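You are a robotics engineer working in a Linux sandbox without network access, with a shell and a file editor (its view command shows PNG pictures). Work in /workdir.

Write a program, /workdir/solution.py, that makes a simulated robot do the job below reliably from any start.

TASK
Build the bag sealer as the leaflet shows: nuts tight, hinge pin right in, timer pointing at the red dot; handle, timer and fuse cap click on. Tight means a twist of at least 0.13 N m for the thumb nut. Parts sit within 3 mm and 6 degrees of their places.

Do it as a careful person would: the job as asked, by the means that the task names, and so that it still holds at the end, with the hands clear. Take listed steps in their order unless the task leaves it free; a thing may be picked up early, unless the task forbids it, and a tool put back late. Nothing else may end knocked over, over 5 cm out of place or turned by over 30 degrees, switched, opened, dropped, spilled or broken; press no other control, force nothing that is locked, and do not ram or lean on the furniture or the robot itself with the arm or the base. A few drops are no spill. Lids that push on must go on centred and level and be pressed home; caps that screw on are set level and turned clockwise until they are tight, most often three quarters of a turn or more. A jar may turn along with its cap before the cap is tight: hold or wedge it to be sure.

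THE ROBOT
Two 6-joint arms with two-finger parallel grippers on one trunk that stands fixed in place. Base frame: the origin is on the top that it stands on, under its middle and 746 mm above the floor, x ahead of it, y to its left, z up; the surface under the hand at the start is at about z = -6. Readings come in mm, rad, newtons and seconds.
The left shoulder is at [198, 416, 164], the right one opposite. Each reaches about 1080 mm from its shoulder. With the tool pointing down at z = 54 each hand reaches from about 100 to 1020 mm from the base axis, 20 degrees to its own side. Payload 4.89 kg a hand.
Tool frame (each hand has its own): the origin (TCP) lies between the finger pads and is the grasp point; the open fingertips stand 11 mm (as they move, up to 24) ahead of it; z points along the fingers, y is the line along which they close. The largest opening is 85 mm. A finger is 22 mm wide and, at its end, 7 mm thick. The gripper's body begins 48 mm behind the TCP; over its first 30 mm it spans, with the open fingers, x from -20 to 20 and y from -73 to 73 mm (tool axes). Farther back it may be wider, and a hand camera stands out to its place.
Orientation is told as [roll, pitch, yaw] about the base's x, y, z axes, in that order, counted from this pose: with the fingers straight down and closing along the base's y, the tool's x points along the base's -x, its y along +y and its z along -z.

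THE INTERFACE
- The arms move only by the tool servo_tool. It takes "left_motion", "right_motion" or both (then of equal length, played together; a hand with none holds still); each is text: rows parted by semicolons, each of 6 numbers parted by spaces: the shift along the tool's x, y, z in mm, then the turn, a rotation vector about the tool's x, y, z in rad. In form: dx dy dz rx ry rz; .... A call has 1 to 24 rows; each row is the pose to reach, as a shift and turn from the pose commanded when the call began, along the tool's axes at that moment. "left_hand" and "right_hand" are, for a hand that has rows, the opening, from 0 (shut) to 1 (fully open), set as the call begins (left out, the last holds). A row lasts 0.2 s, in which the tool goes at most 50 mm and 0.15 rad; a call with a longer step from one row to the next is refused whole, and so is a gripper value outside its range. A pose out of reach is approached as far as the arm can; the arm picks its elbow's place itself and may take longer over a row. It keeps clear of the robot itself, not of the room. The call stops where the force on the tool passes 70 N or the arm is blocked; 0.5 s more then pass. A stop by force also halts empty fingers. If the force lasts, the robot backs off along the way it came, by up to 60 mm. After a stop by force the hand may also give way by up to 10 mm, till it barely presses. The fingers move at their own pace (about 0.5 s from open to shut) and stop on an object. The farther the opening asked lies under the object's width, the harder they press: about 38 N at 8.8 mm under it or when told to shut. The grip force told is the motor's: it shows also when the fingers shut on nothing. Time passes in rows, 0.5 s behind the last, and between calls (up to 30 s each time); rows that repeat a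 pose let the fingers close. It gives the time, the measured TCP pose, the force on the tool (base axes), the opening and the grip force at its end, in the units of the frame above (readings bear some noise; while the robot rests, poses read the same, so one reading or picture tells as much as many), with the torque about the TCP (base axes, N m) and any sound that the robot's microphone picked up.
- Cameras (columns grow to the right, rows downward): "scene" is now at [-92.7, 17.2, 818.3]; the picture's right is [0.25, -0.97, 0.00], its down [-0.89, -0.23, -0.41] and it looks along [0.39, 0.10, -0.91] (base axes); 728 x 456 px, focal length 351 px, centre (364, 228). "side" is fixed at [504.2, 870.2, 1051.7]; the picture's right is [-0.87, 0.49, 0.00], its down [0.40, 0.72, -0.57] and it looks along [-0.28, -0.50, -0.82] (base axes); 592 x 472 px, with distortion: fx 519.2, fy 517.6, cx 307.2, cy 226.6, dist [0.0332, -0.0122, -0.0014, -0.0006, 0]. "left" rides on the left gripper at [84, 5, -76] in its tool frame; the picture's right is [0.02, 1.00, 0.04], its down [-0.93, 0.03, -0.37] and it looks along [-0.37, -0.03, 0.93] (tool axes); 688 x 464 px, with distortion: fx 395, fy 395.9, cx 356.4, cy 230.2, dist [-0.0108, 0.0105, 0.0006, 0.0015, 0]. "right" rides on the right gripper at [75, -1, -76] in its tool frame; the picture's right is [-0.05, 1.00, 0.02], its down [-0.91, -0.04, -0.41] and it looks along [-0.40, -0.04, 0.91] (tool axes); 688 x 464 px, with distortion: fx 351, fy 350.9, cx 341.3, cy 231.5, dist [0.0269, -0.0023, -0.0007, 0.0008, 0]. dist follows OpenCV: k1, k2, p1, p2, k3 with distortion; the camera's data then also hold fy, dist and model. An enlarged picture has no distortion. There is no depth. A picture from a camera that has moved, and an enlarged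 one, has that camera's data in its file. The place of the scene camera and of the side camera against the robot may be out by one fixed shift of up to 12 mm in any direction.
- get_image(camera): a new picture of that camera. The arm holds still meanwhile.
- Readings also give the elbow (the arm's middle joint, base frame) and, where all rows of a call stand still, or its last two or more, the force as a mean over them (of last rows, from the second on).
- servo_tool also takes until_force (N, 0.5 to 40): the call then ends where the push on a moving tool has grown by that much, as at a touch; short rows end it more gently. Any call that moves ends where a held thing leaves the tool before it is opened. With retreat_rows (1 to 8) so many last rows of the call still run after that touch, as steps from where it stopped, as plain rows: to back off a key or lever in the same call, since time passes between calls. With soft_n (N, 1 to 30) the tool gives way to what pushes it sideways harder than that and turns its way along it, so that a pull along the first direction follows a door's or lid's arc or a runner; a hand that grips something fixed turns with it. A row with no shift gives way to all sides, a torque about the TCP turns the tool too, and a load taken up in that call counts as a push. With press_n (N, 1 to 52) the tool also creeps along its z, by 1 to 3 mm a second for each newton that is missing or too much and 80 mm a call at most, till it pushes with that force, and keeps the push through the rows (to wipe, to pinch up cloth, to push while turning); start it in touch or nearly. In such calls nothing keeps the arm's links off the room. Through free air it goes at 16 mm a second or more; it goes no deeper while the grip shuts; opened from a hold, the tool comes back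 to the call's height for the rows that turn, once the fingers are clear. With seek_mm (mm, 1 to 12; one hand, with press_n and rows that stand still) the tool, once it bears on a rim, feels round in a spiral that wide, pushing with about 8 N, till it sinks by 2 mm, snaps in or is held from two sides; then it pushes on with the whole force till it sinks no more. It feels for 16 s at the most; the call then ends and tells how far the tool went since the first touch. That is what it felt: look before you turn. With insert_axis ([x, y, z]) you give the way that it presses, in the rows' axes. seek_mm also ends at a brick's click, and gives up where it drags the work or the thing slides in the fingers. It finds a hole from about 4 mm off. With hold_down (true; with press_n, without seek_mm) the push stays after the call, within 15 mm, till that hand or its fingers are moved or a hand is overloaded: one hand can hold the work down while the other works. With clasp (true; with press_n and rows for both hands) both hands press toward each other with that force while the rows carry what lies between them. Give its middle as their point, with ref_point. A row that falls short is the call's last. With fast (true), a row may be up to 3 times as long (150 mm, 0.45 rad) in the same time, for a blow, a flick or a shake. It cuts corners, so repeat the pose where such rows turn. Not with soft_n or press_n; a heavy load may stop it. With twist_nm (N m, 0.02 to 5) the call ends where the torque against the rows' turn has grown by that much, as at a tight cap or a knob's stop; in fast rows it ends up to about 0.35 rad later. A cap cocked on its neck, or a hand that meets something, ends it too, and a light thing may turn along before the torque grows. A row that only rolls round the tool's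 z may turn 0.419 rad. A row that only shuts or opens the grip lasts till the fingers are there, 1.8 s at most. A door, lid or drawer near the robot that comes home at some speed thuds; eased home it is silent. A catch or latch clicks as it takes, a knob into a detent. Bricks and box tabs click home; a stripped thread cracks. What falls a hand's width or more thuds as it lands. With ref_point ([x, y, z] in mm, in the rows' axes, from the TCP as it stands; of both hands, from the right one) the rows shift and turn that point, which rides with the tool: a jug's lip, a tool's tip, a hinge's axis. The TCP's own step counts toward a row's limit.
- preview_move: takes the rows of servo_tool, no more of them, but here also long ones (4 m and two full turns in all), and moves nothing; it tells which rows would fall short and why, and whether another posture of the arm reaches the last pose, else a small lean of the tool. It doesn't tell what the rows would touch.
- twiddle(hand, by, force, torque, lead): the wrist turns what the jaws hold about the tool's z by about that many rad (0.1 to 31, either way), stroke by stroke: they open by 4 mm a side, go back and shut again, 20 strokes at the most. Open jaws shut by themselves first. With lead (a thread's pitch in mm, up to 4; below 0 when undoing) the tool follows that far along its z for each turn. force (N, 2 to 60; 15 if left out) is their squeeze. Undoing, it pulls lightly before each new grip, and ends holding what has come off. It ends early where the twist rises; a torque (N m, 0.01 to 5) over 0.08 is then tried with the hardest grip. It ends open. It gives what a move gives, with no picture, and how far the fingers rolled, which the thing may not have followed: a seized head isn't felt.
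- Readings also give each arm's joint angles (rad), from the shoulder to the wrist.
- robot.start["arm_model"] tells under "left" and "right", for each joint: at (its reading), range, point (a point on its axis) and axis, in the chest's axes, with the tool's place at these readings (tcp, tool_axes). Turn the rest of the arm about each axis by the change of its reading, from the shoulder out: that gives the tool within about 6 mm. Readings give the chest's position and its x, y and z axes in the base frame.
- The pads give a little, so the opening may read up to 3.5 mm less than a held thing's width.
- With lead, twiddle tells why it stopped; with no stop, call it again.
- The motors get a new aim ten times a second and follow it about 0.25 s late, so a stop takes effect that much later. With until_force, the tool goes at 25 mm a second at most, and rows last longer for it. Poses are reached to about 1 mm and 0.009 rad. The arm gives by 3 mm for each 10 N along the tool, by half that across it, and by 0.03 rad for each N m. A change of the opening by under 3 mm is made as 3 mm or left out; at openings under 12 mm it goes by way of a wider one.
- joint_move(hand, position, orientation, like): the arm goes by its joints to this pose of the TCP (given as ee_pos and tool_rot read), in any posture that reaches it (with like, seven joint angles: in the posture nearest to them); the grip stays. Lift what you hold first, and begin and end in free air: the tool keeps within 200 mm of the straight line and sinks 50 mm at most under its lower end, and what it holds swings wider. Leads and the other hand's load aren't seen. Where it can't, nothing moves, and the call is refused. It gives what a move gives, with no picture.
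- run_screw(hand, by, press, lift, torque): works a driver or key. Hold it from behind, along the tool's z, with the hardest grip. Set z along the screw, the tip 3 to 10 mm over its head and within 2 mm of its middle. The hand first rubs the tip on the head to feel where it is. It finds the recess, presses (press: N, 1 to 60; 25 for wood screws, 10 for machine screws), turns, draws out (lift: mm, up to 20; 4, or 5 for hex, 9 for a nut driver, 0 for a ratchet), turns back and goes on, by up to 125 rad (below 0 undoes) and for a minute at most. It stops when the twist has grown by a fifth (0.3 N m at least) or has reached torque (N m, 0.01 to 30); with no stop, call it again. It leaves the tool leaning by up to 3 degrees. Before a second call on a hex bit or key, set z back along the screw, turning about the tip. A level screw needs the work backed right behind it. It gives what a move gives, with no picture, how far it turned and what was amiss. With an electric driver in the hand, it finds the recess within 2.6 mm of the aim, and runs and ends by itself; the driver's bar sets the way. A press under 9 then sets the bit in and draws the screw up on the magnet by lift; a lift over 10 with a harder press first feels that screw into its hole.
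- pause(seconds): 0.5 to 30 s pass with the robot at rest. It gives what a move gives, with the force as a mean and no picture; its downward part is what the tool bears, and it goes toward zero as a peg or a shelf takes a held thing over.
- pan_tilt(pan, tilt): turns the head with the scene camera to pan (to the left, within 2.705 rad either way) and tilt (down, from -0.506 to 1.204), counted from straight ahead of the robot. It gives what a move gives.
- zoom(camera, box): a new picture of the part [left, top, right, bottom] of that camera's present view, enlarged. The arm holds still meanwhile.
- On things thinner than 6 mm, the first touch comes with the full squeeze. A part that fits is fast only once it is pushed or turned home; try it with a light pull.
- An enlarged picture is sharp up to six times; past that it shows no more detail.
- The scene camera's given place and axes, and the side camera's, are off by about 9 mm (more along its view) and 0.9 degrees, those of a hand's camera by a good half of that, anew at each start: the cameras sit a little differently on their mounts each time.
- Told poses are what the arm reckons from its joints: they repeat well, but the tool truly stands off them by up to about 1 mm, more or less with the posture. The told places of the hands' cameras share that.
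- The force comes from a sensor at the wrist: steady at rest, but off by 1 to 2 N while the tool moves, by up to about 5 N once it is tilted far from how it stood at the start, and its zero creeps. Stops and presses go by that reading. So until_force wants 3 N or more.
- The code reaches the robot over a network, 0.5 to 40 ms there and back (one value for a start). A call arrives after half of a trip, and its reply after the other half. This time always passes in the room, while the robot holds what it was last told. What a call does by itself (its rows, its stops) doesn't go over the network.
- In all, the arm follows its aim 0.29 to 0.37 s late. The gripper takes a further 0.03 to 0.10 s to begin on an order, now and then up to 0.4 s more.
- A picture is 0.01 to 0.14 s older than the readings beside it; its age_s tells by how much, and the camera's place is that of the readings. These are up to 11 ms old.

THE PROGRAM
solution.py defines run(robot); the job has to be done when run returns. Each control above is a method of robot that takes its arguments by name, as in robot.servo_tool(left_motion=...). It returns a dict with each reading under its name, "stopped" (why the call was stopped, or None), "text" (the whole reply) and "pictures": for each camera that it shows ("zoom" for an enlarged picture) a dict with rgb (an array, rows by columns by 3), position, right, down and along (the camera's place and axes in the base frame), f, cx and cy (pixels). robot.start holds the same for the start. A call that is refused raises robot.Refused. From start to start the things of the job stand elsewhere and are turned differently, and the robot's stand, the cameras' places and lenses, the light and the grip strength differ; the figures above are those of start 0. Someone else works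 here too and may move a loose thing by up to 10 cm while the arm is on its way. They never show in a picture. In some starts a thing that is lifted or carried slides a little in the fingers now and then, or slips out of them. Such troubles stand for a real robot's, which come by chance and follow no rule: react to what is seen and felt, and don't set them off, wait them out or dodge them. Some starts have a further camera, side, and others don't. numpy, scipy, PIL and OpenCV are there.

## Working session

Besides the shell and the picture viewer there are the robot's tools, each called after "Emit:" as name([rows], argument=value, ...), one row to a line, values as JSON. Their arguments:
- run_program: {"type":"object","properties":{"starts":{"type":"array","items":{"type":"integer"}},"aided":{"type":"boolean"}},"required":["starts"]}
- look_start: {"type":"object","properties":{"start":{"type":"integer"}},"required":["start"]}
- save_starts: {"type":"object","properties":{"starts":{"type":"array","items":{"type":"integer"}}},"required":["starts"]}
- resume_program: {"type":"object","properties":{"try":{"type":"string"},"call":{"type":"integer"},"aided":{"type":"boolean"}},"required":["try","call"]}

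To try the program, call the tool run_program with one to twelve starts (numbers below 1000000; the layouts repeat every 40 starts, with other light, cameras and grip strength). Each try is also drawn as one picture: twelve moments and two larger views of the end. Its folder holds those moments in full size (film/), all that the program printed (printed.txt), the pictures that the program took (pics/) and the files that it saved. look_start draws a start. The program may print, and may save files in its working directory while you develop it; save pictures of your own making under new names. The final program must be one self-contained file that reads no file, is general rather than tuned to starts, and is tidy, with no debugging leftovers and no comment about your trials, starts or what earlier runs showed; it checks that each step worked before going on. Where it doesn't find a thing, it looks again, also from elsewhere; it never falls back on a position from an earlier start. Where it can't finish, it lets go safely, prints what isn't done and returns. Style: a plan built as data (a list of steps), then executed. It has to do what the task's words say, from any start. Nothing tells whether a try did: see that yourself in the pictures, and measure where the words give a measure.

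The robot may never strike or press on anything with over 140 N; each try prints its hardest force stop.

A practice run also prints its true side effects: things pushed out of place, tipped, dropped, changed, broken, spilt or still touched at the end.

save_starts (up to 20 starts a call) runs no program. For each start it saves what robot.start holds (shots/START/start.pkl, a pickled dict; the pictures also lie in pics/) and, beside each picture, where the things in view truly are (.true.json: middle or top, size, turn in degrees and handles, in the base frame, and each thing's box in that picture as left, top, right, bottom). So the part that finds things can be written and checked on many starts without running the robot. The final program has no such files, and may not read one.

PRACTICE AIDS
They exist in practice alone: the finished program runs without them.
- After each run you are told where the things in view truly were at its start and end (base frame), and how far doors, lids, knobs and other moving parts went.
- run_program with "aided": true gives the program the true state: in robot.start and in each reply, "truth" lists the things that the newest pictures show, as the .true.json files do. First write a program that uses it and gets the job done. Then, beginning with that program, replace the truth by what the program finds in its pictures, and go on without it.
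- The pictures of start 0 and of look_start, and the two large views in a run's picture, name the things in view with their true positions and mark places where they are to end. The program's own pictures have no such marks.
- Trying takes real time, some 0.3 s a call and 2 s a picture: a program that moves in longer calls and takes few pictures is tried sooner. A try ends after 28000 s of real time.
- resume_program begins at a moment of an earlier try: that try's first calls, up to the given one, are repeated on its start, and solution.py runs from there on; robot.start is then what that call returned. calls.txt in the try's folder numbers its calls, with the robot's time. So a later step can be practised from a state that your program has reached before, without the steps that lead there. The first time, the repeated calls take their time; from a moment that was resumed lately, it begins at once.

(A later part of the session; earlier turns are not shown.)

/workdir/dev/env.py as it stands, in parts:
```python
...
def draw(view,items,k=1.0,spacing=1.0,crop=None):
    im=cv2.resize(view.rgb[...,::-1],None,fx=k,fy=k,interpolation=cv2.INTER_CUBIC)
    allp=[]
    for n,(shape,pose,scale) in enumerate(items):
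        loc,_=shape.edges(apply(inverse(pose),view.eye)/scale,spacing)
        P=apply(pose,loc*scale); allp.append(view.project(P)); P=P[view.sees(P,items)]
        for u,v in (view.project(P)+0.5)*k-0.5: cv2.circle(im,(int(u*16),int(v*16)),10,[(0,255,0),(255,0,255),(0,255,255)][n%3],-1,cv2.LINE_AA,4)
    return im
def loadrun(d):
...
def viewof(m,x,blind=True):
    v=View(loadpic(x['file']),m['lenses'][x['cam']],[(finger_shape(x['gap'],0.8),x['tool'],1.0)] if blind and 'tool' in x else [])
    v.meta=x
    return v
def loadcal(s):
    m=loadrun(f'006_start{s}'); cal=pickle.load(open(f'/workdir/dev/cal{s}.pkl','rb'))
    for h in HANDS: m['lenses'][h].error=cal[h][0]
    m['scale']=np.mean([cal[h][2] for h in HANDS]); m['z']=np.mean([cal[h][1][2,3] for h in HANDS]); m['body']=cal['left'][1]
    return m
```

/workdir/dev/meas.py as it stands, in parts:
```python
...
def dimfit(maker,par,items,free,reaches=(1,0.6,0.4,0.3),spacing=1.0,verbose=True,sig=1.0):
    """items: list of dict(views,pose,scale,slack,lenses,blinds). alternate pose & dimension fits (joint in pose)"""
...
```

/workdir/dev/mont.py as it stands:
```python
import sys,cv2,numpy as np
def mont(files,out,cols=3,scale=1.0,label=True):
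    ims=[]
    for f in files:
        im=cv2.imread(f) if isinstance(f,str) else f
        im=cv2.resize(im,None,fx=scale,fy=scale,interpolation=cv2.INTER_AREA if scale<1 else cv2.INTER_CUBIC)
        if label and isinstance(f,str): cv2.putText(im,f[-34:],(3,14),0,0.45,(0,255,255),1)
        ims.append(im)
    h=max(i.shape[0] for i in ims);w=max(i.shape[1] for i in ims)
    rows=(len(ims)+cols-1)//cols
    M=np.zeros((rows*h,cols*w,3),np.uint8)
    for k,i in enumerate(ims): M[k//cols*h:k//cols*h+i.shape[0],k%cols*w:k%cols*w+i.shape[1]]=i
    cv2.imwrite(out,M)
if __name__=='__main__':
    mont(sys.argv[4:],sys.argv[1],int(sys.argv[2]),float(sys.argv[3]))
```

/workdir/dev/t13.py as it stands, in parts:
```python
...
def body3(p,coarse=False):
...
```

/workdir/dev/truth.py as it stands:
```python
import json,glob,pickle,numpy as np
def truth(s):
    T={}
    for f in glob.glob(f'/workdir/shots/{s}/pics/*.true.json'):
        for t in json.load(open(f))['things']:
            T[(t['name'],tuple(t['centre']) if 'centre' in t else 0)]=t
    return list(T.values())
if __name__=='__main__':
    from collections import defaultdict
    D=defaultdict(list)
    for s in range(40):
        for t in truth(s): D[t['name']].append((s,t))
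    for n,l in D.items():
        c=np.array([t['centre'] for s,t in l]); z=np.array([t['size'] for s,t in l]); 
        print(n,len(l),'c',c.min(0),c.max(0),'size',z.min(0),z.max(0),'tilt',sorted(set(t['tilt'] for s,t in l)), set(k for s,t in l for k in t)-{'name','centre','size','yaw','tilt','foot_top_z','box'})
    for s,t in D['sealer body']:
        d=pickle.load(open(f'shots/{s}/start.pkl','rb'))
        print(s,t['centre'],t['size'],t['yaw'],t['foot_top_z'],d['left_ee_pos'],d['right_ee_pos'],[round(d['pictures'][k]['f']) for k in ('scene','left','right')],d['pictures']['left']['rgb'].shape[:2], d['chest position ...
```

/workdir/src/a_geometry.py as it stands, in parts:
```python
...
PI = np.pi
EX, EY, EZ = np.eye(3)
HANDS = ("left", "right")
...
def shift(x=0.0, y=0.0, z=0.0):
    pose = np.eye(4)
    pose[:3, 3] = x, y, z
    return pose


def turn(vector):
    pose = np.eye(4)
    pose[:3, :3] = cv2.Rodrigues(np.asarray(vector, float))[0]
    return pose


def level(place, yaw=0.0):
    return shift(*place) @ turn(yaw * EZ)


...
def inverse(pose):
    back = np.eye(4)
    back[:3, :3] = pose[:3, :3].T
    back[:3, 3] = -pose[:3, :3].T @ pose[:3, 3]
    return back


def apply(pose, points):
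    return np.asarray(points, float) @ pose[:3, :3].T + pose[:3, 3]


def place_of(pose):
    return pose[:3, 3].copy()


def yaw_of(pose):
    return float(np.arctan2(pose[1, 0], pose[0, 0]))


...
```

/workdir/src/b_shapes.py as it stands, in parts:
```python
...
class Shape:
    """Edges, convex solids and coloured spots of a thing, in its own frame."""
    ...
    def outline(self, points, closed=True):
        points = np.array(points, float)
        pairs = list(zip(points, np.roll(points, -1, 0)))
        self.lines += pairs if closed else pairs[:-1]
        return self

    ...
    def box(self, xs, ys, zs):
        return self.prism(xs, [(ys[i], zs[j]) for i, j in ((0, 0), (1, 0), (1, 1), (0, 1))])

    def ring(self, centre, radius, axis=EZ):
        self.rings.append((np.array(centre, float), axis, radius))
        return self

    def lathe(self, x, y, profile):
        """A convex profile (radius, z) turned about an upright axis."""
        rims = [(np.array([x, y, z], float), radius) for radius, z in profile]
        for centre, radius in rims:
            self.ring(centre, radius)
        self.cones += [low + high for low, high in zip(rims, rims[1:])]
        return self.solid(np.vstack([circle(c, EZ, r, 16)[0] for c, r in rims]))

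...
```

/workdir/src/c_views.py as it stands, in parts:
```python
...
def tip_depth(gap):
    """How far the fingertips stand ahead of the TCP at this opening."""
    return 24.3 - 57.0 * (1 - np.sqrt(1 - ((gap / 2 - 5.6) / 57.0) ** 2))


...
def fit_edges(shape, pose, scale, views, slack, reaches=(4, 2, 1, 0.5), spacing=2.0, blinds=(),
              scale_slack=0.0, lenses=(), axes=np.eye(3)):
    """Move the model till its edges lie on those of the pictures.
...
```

View /tmp/m.png

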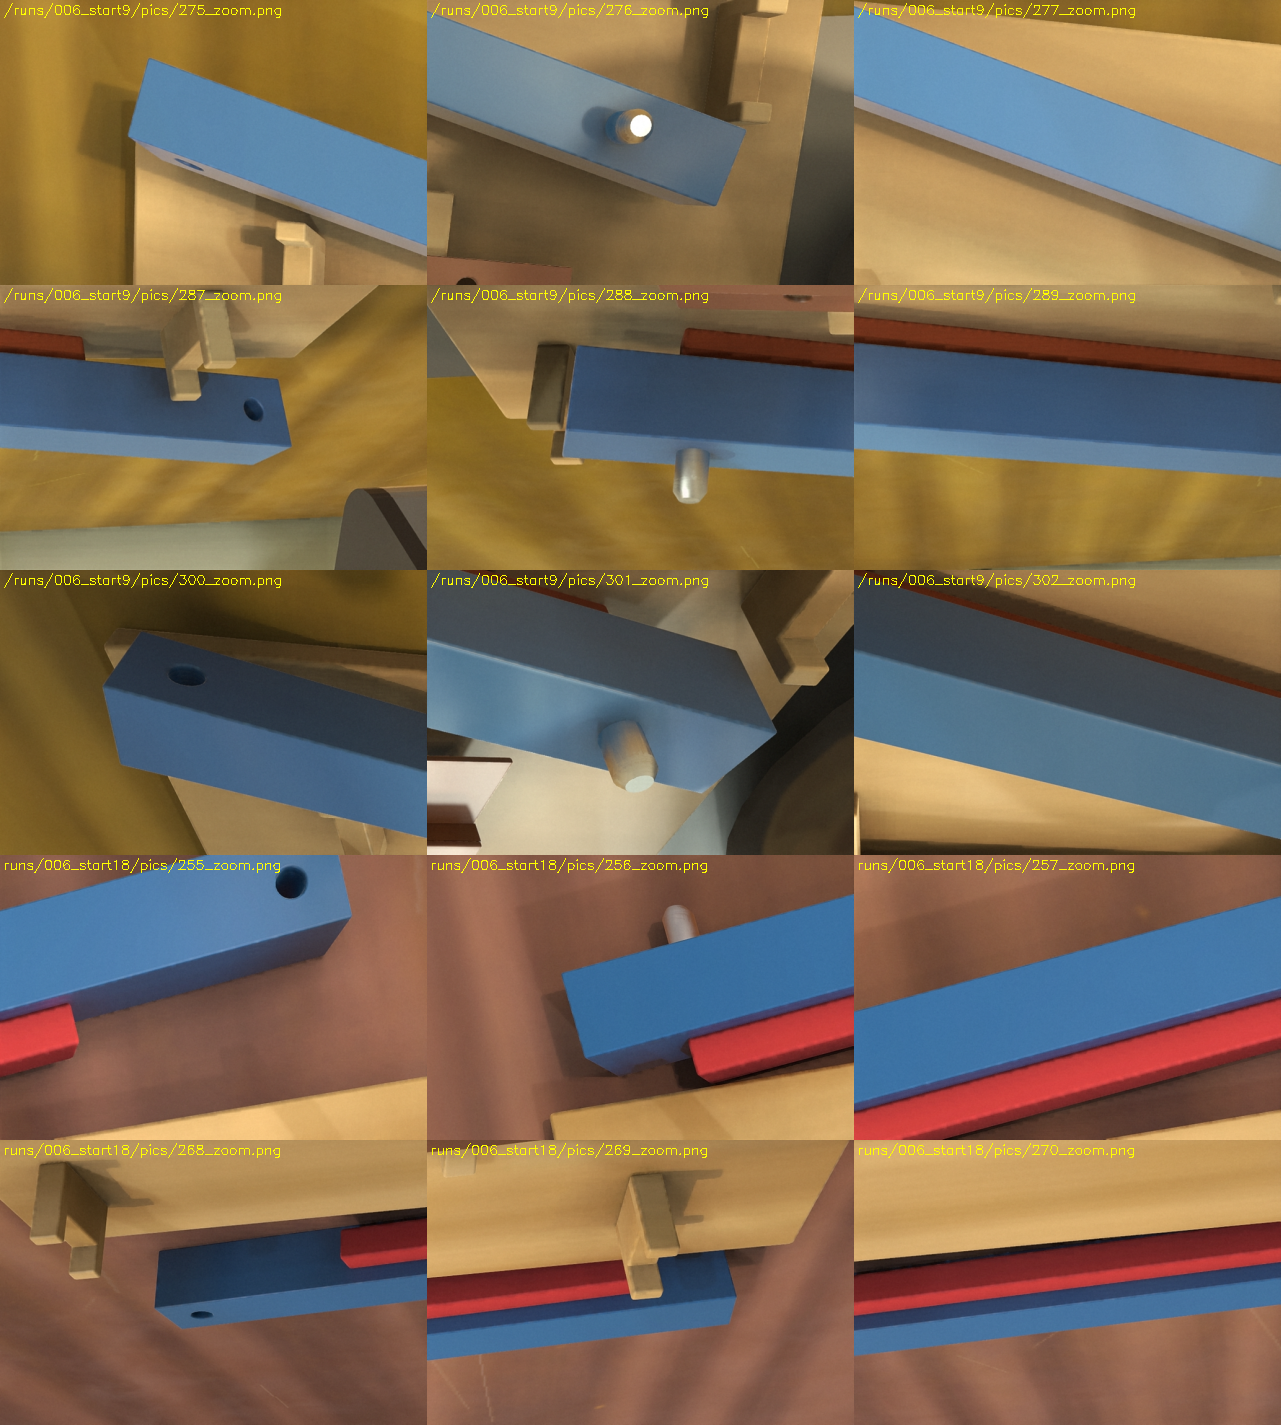

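```bash
cd /workdir/dev; python3 - <<'E'
from env import *
m=loadrun('006_start9'); m2=loadrun('006_start18'); m1=loadrun('006_start1'); m6=loadrun('006_start6')
g=lambda m,t:[x['file'] for x in m['meta'] if x['tag']==t]
mont(g(m,'non-stick cover')[0:12:2]+g(m2,'non-stick cover')[9:15:2]+g(m,'insulating bar')[0:9:3]+g(m,'heating strip')[0:12:3]+g(m,'clamp strip')[0:12:3],'/tmp/m.png',4,0.55)
mont(g(m,'hinge pin')[:8:2]+g(m,'fuse cap')[2:8:3]+g(m1,'fuse cap')[3:7]+g(m,'timer knob')[2:7:2]+g(m6,'timer knob')[3:4]+g(m,'arm handle')[2:8:2]+g(m6,'arm handle')[0:6:2]+g(m,'ceramic fuse')[0:4:2]+g(m,'thumb nut')[0:4:2],'/tmp/m2.png',4,0.5)
E
```

```text
(no output)
```

View /tmp/m.png

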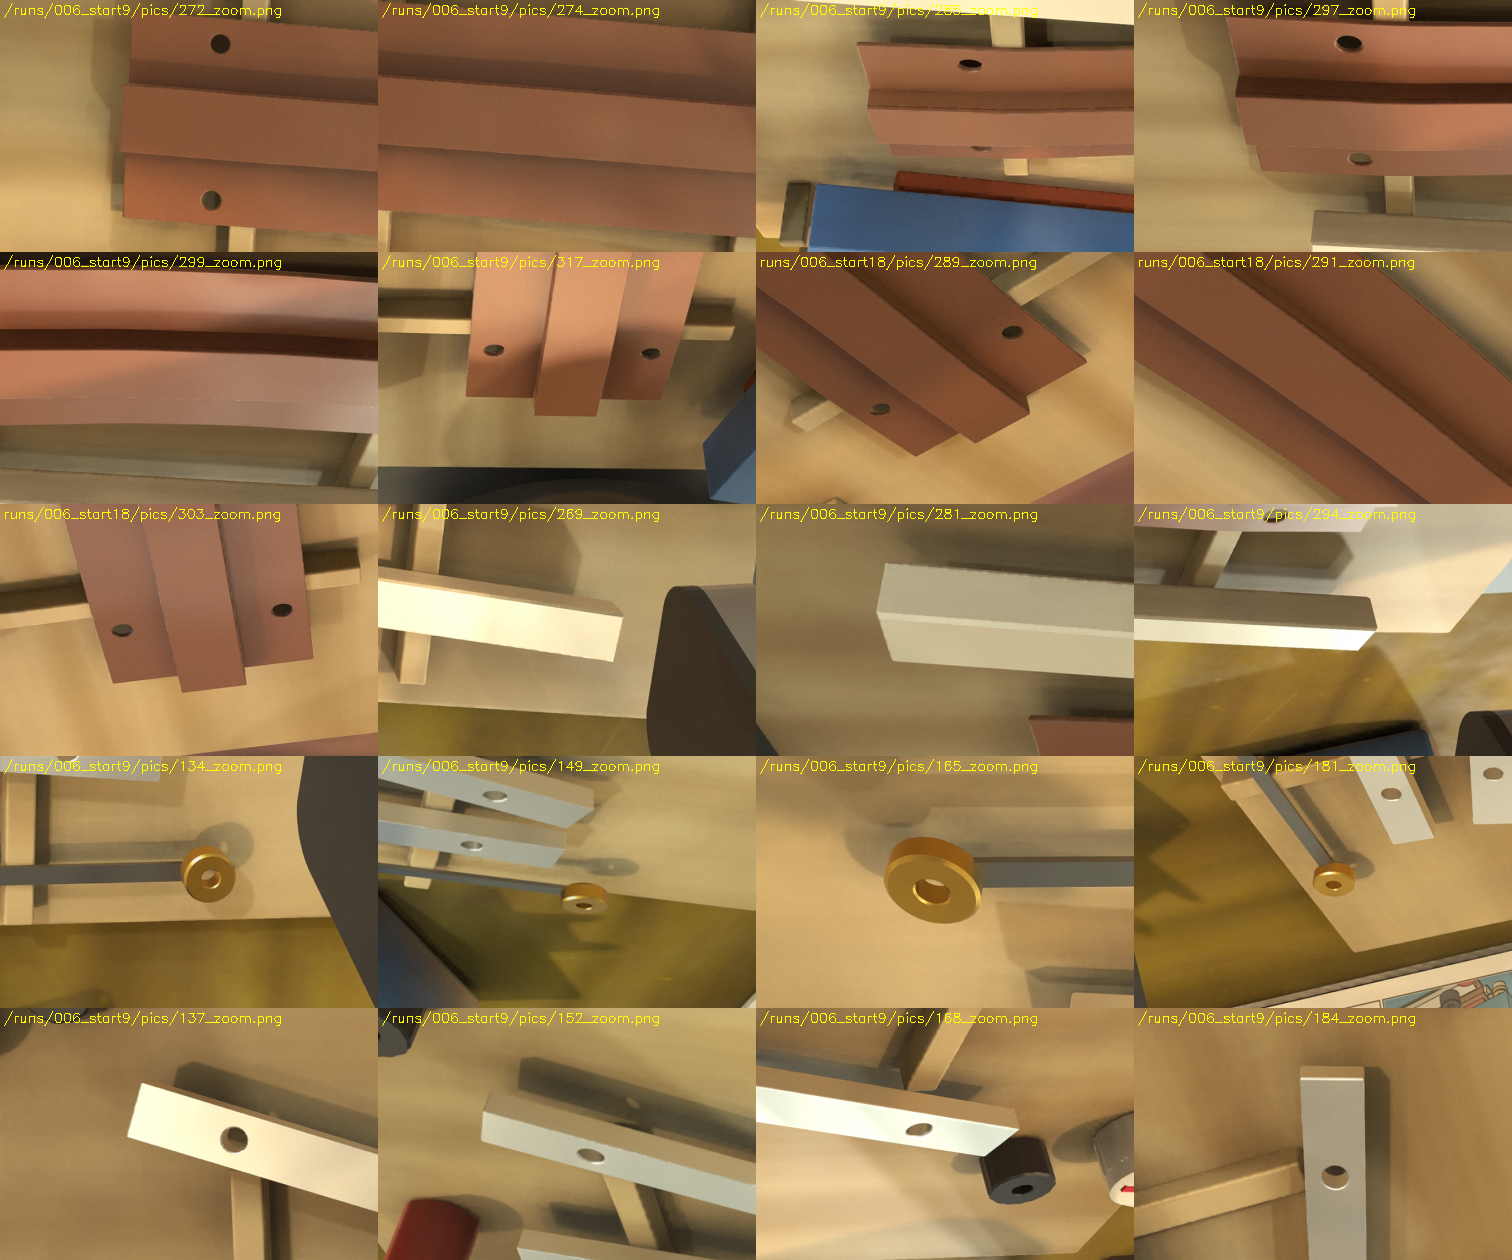

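View /tmp/m2.png

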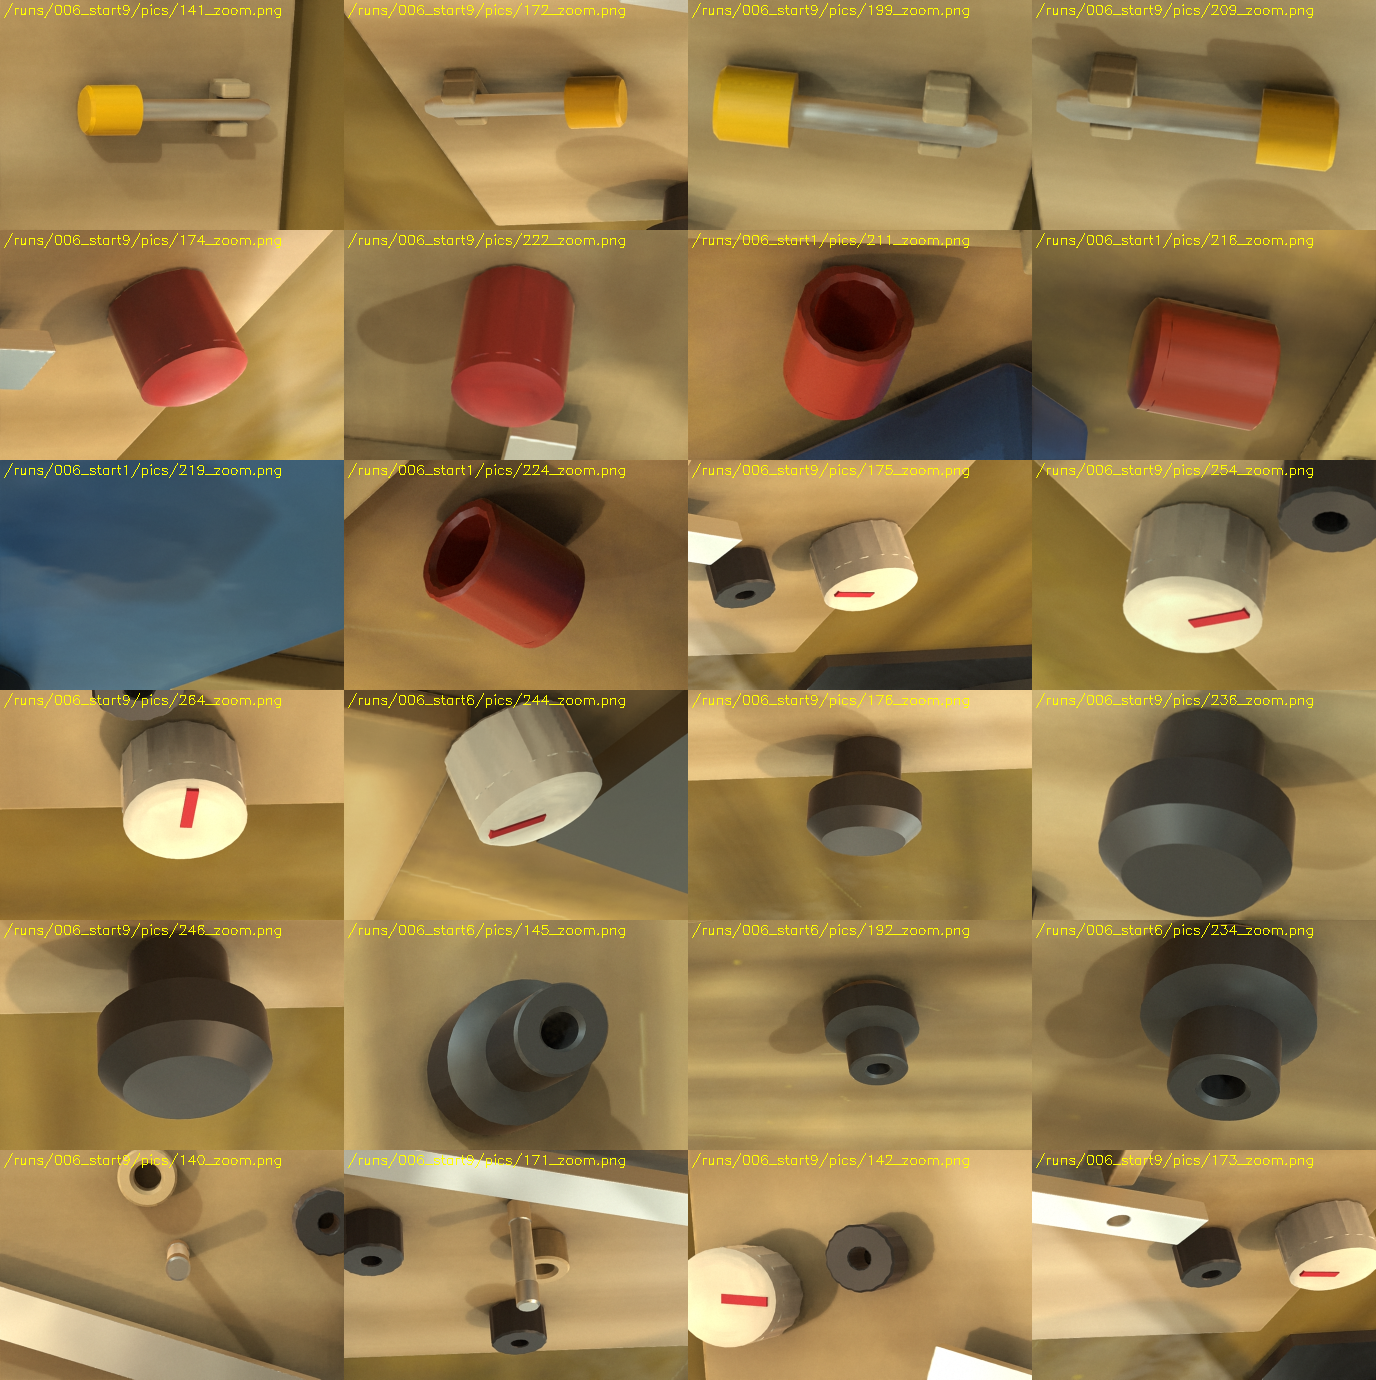

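```bash
cd /workdir/dev; cat > t14.py <<'E'
from t13 import *
from scipy.optimize import least_squares
p=dict(phr=3.7,rz=76,wx=136.3,wx1=140.3,wz=90.8,fh=3.6)
pts=np.array([(-94,20,65),(46,-5,65),(125,20,90),(-24,-39,60),(86,20,65)])
def fingers(q,gap):
    s=Shape(); tip=tip_depth(gap)+q['t%d'%round(gap/20)]
    for sd in (-1,1):
        for y in (q['y0'],q['y1'],q['y2']):
            Y=sd*(gap/2+y); r=q['r']; w=11
            arc=[(w-r+r*np.cos(a),Y,tip-r+r*np.sin(a)) for a in np.linspace(0,PI/2,7)]
            s.outline([(w,Y,tip-36)]+arc[:1+(0 if y!=q['y0'] else 6)],False)
            if y==q['y0']: s.outline([arc[-1]]+[(-x,y_,z) for x,y_,z in arc[::-1]]+[(-w,Y,tip-30)],False)
        a=0.0
        s.outline([(w,sd*(gap/2+y),tip-q['e']) for y in (0.5,7)],False)
    return s
items=[]
for s in (9,1,6,18):
    m=loadcal(s); cal=pickle.load(open(f'/workdir/dev/cal{s}.pkl','rb'))
    for h in HANDS:
        lens=m['lenses'][h]; _,P0,sc=cal[h]
        Vz=[viewof(m,x) for x in m['meta'] if x['tag']=='body' and x['cam']==h]
        st={}
        for v in Vz: st.setdefault(tuple(np.round(v.eye)),[]).append(v)
        L=[(vs[0].told,inverse(vs[0].pose)@fit_edges(body3(p),P0,sc,vs,[9,9,9,.03,.03,.03],(2,1,.5,.4,.4),1.5).pose) for vs in st.values()]
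        def res(x):
            E=shift(*x[:3])@turn(x[3:6]); P=P0@shift(*x[6:9])@turn(x[9:12]); k=1+x[12]
            return np.array([apply(t@E,k*apply(c,pts*sc))-apply(P,pts*sc*k) for t,c in L]).ravel()
        r=least_squares(res,np.zeros(13)); x=r.x; P=P0@shift(*x[6:9])@turn(x[9:12]); lens.error=shift(*x[:3])@turn(x[3:6])
        print(s,h,x[:3],np.degrees(x[3:6]),'P',place_of(P),'%.2f'%np.degrees(yaw_of(P)),np.degrees(P[2,:2]),'sc %.4f %.4f'%(sc,sc*(1+x[12])),'rms %.2f'%r.fun.std())
        cal[h]=(lens.error.copy(),level(place_of(P),yaw_of(P)),sc*(1+x[12]))
        F=[viewof(m,x,False) for x in m['meta'] if x['tag']=='finger' and x['cam']==h and 'zoom' in x['file']]
        for k in range(6): items.append(dict(views=F[2*k:2*k+2],pose=F[2*k].meta['tool'],scale=1,slack=[1e-4]*6,gap=F[2*k].meta['gap'],id=(s,h)))
    pickle.dump(cal,open(f'/workdir/dev/cal{s}.pkl','wb'))
q=dict(y0=0.,y1=1.,y2=7.3,r=8.,e=5.,t0=0.,t1=0.,t2=0.,t3=0.,t4=0.)
mont([draw(it['views'][0],[(fingers(q,it['gap']),it['pose'],1)]) for it in items[0::6][:4]+items[2::6][:4]+items[5::6][:4]],'/tmp/m.png',4,0.55)
E
python3 t14.py
```

```text
9 left [ 0.45 -2.24 10.57] [-0.02  0.11 -0.44] P [256.98 -95.63  -4.42] 23.86 [ 0.06 -0.03] sc 0.9929 0.9949 rms 0.14
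9 right [-2.05  0.5  -1.2 ] [-0.2   0.   -0.12] P [256.65 -95.36  -4.02] 23.71 [0. 0.] sc 0.9955 0.9951 rms 0.09
1 left [ 2.46 -0.78  0.3 ] [ 0.27 -0.08  0.32] P [408.22  98.1   -2.67] -138.13 [ 0.01 -0.06] sc 0.9882 0.9913 rms 0.10
1 right [ 1.63 -1.84 11.17] [ 0.77 -0.09 -0.62] P [409.    97.86  -2.28] -138.13 [-0.03  0.01] sc 0.9926 0.9917 rms 0.11
6 left [-0.86  1.81  7.27] [-0.44  0.2  -0.6 ] P [ 343.56 -104.37   -9.64] -146.38 [ 0.03 -0.04] sc 0.9855 0.9849 rms 0.08
6 right [-1.8   1.36 -5.74] [ 0.27 -0.59 -0.38] P [ 344.09 -104.45   -9.57] -146.15 [0.   0.07] sc 0.9904 0.9879 rms 0.15
18 left [-2.53 -1.02  4.13] [-0.08 -0.39 -0.3 ] P [316.08  -8.13   0.19] 177.84 [-0.01  0.08] sc 0.9613 0.9615 rms 0.15
18 right [-4.48 -3.94 -0.09] [-0.24 -0.13 -0.65] P [316.77  -8.14   0.33] 178.02 [-0.04  0.05] sc 0.9621 0.9630 rms 0.10
```

View /tmp/m.png

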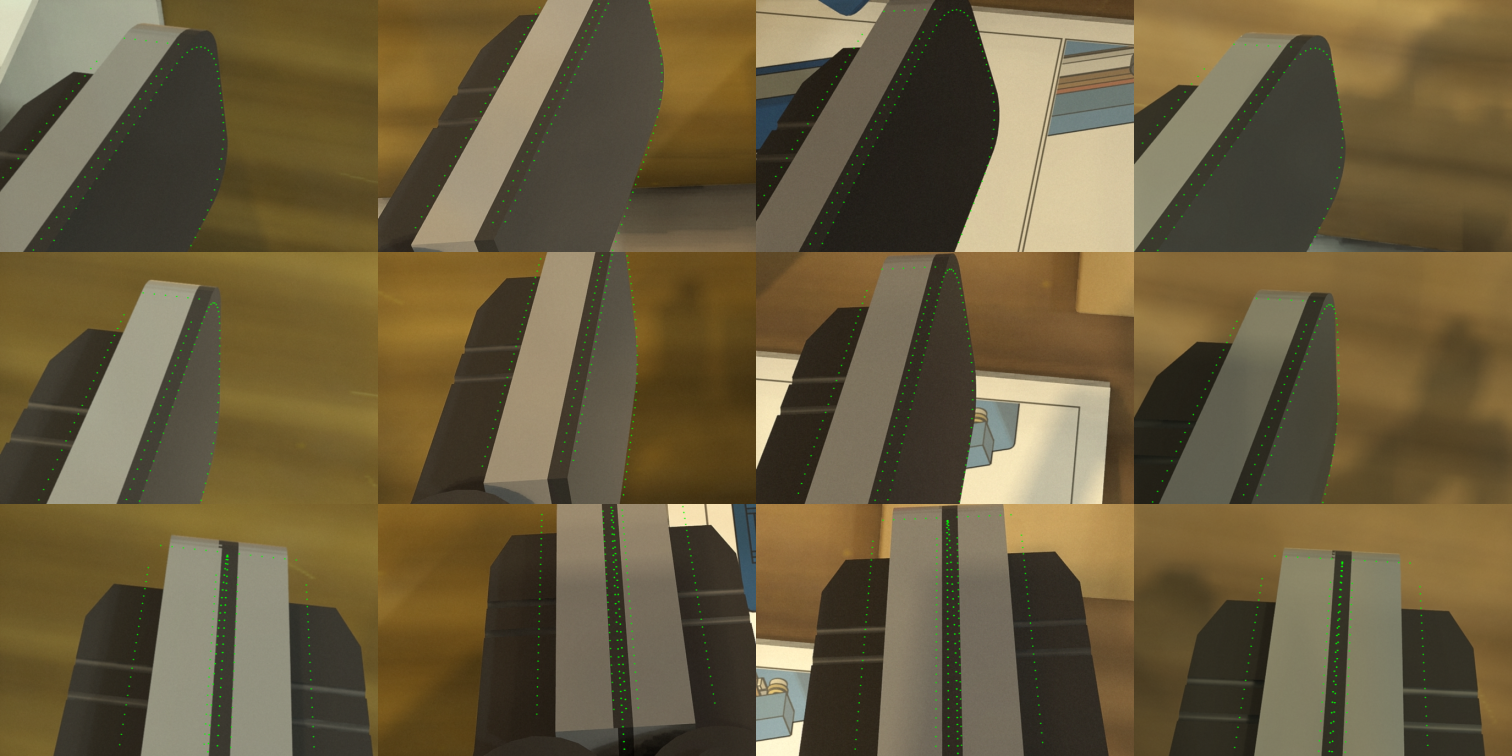

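```bash
cd /workdir/dev; cat > t15.py <<'E'
from meas import *
O=lambda p:type('o',(),p)
def bar(p): g=O(p); return Shape().box((-g.l,g.l),(-g.w,g.w),(0,g.h))
def clamp(p): g=O(p); return Shape().box((-g.l,g.l),(-g.w,g.w),(0,g.h)).ring((g.x,0,g.h),g.r).ring((-g.x,0,g.h),g.r)
def strip(p):
    g=O(p); s=Shape().box((-103.5,103.5),(-g.w,g.w),(g.z0,g.z1))
    for i in (-1,1): s.lathe(i*g.x,0,[(g.R,0),(g.R,g.h1),(g.R2,g.h)]).ring((i*g.x,0,g.h),g.r)
    return s
def cover(p):
    g=O(p); s=Shape().box((-g.l,g.l),(-g.w,g.w),(0,g.t)).box((-g.l,g.l),(-g.rw,g.rw),(g.t,g.h))
    for i in (-1,1):
        for j in (-1,1): s.ring((i*g.x,j*g.y,g.t),g.r)
    return s
def arm(p):
    g=O(p); s=Shape().box((-g.l,g.l),(-g.w,g.w),(8,g.z1)).box((g.p0,g.p1),(-g.pw,g.pw),(g.pz,8))
    s.lathe(g.sx,0,[(g.sr,g.z1),(g.sr,g.sz1),(g.sr2,g.sz)])
    for i in (-1,1): s.ring((g.hx,i*g.w,g.hz),g.hr,EY)
    return s
def pin(p): g=O(p); return Shape().lathe(0,0,[(g.r0,0),(g.r,g.z0),(g.r,g.z1)]).lathe(0,0,[(g.R,g.z1),(g.R,g.z2),(g.R2,g.h)])
def nut(p): g=O(p); return Shape().lathe(0,0,[(g.R,0),(g.R,g.h)]).ring((0,0,g.h),g.r)
def cyl(p): g=O(p); return Shape().lathe(0,0,[(g.R,0),(g.R2,g.h)])
def fuse(p): g=O(p); return Shape().lathe(0,0,[(g.R,0),(g.R,g.c)]).lathe(0,0,[(g.r,g.c),(g.r,g.h-g.c)]).lathe(0,0,[(g.R,g.h-g.c),(g.R,g.h)])
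def handle(p): g=O(p); return Shape().lathe(0,0,[(g.r,0),(g.r,g.z0)]).lathe(0,0,[(g.r1,g.z0),(g.R,g.z1),(g.R,g.z2),(g.R2,g.h)]).ring((0,0,0),g.rh)
D={'insulating bar':(bar,dict(l=100.1,w=7.1,h=12.1),12),'clamp strip':(clamp,dict(l=95.1,w=7.1,h=6.1,x=70,r=3.2),6),
'heating strip':(strip,dict(w=2.6,z0=0.,z1=1.,x=110,R=7,h1=4.2,R2=6.2,h=5,r=2.6),5),
'non-stick cover':(cover,dict(l=98.1,w=33.1,t=1.1,rw=10.1,h=8,x=70,y=25,r=3.2),8),
'pressure arm':(arm,dict(l=140.6,w=10.1,z1=30.1,p0=-110,p1=85.1,pw=6.1,pz=0.1,sx=-113,sr=4,sz1=42,sr2=2.6,sz=44,hx=130,hz=19,hr=3.6),44),
'hinge pin':(pin,dict(r0=1.5,r=3,z0=3.1,z1=35.2,R=7,z2=51,R2=6,h=52),52),'thumb nut':(nut,dict(R=9,h=12.1,r=3),12),
'fuse cap':(cyl,dict(R=10.5,R2=10,h=22.1),24),'timer knob':(cyl,dict(R=13,R2=12.6,h=15.1),18),'ceramic fuse':(fuse,dict(R=3.2,r=3,c=6.1,h=32),32),
'arm handle':(handle,dict(r=10.5,z0=15.1,r1=11,R=18,z1=18.1,z2=28,R2=11.5,h=32,rh=4.2),32)}
M={s:loadcal(s) for s in (9,1,6,18)}
ims=[]
for n in sys.argv[1:] or D:
    mk,p,H=D[n]; items=[]
    for s,m in M.items():
        T=[t for t in m['truth'] if t['name']==n]
        if not T: continue
        t=T[0]; V=[viewof(m,x) for x in m['meta'] if x['tag']==n]; sc=m['scale']
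        c=[]
        for dy in ((0,PI) if t['tilt']<3 else np.arange(0,2*PI,PI/8)):
            for ax in ((EX,) if t['tilt']<3 else (EX,-EX)):
                P=level(t['centre'],np.radians(t['yaw'])+dy)@turn(np.radians(t['tilt'])*ax)@shift(z=-H*sc/2)
                c.append(fit_edges(mk(p),P,sc,V,[3,3,3,.1,.1,.1] if t['tilt']>2 else [3,3,3,0,0,.1],(3,2,1),3 if H in(44,) else 1.5))
        f=max(c,key=lambda f:f.score)
        items.append(dict(views=V,pose=f.pose,scale=sc,slack=[3,3,3,.05,.05,.1],t=t,m=m))
    print(n); p=dimfit(mk,p,items,list(p),(3,2,1.5,1,0.7,0.5,0.4) if n in('pressure arm','arm handle','hinge pin') else (1.5,1,0.7,0.5,0.4),sig=2)
    for it in items: print('    ',apply(it['pose'],(0,0,H*it['scale']/2))-it['t']['centre'],'foot %.2f'%(it['pose'][2,3]-it['m']['z']),np.degrees(it['pose'][2,:2]),it['t']['tilt'])
    it=items[0]; ims+=[draw(v,[(mk(p),it['pose'],it['scale'])]) for v in (it['views'][3],it['views'][-2])]
mont(ims,'/tmp/m.png',4,0.55)
E
python3 t15.py
```

```text
insulating bar
l=99.98, w=6.76, h=11.29 | scores [0.77 0.65 0.88 0.8 ]
     [-0.2  -0.22  0.13] foot 17.39 [-0.12  2.49] 0
     [-0.17 -0.09  0.49] foot 17.04 [-0.03 -4.61] 0
     [ 0.34 -0.22  0.52] foot 17.22 [0.03 2.79] 0
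     [-0.13 -0.17  0.33] foot 16.30 [-0.05  1.81] 0
clamp strip
l=94.81, w=6.92, h=5.95, x=70.13, r=3.11 | scores [0.69 0.74 0.91 0.87]
     [ 0.27 -0.46 -0.54] foot 16.71 [-0.12 -4.72] 0
     [ 0.87 -0.2   0.11] foot 16.61 [-0.06 -2.33] 0
     [0.12 0.63 0.21] foot 16.85 [ 0.09 -0.34] 0
     [ 0.43 -0.66  0.4 ] foot 16.26 [-0.08  0.65] 0
heating strip
w=2.78, z0=0.35, z1=0.36, x=110.08, R=6.84, h1=4.19, R2=6.65, h=4.45, r=2.53 | scores [0.77 0.7  0.79 0.79]
     [ 0.24 -0.07  0.45] foot 17.18 [-0.07 -0.53] 0
     [-0.72  0.33 -0.85] foot 16.18 [ -0.16 -10.17] 0
     [0.88 0.72 0.21] foot 17.35 [0.05 2.03] 0
     [ 0.4  -1.34  1.8 ] foot 17.14 [0.07 2.74] 0
non-stick cover
l=98.13, w=33.05, t=0.45, rw=10.47, h=7.02, x=70.05, y=25.06, r=2.94 | scores [0.62 0.52 0.65 0.64]
     [ 0.25 -0.28  1.31] foot 16.55 [-0.02 -0.11] 0
     [-0.62 -0.29  1.06] foot 16.57 [0.18 0.57] 0
     [ 0.05 -0.22  1.26] foot 16.92 [-0.05  0.22] 0
     [-0.17 -0.24  2.64] foot 16.53 [0.01 0.65] 0
pressure arm
l=140.47, w=9.91, z1=29.62, p0=-109.51(±0.08), p1=86.30(±0.12), pw=4.37, pz=-1.90, sx=-111.47, sr=3.14, sz1=41.47, sr2=1.94, sz=41.73, hx=128.62, hz=18.83, hr=3.47 | scores [0.78 0.63 0.86 0.63]
     [ 0.02 -0.36  2.55] foot 10.89 [ 0.06 -0.22] 0
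     [0.17 0.38 2.14] foot 10.80 [-0.02 -1.28] 0
     [ 0.74 -1.01  2.47] foot 15.37 [-0.02 -0.27] 0
     [-0.6   3.4   0.87] foot 9.95 [ 0.06 57.29] 90
hinge pin
r0=1.66, r=2.99, z0=3.11, z1=37.93, R=6.97, z2=51.75, R2=6.15, h=51.95 | scores [0.59 0.54 0.69 0.7 ]
     [ 0.61  0.54 -0.61] foot 15.70 [ 0.99 57.29] 90
     [1.31 0.08 0.38] foot 16.03 [ -3.69 -57.18] 90
     [ 0.39  0.06 -0.57] foot 16.08 [  2.85 -57.22] 90
     [-0.28  0.1   0.8 ] foot 15.56 [ 0.92 57.29] 90
thumb nut
R=8.75, h=11.75, r=2.90 | scores [0.72 0.66 0.72 0.71]
     [ 0.04  0.36 -0.31] foot 8.94 [2.3  0.51] 0
     [-0.44  0.02  0.09] foot 8.62 [0.53 1.32] 0
     [-0.26  0.37 -0.49] foot 9.20 [-0.69 -1.29] 0
     [ 0.43 -1.41  0.58] foot 8.55 [1.04 0.18] 0
fuse cap
R=10.33, R2=10.36, h=22.27 | scores [0.69 0.47 0.77 0.69]
     [-0.07  0.73 -0.11] foot 9.17 [0.09 0.63] 0
     [-0.4   0.28 -0.61] foot 9.41 [ -2.83 -57.18] 89
     [-0.27  0.03 -0.58] foot 0.19 [0.39 0.68] 0
     [-0.12 -0.6   1.1 ] foot 0.29 [ 0.02 -0.14] 0
timer knob
R=12.89, R2=12.83, h=16.17 | scores [0.8  0.61 0.71 0.82]
     [-0.13 -0.24  0.  ] foot 9.27 [ 0.29 -0.66] 0
     [0.17 0.13 0.36] foot 8.92 [0.34 0.48] 0
     [-0.72  0.35 -0.04] foot 5.56 [-8.84 23.2 ] 26
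     [-0.01 -0.45  0.9 ] foot 8.98 [ 0.2  -0.27] 0
ceramic fuse
R=3.03, r=2.92, c=6.27, h=31.56(±0.08) | scores [0.74 0.5  0.72]
     [ 0.07 -0.39 -0.56] foot 8.74 [-0.12 -0.16] 0
     [-0.49 -0.15 -0.53] foot 8.08 [-0.45  0.12] 0
     [0.2  0.62 0.58] foot 9.40 [-0.01 -0.12] 0
arm handle
r=10.93, z0=12.09, r1=10.91, R=17.95, z1=16.61, z2=26.61, R2=12.99, h=31.70, rh=4.29 | scores [0.67 0.49 0.67 0.71]
     [ 0.42  0.04 -0.12] foot 9.18 [0.65 0.16] 0
     [ 0.03 -0.36  0.23] foot 8.84 [-0.29 -0.4 ] 0
     [ 0.27  0.19 -0.77] foot 31.61 [-0.   -0.41] 180
     [ 0.02 -0.76  0.81] foot 9.15 [ 0.08 -0.11] 0
```

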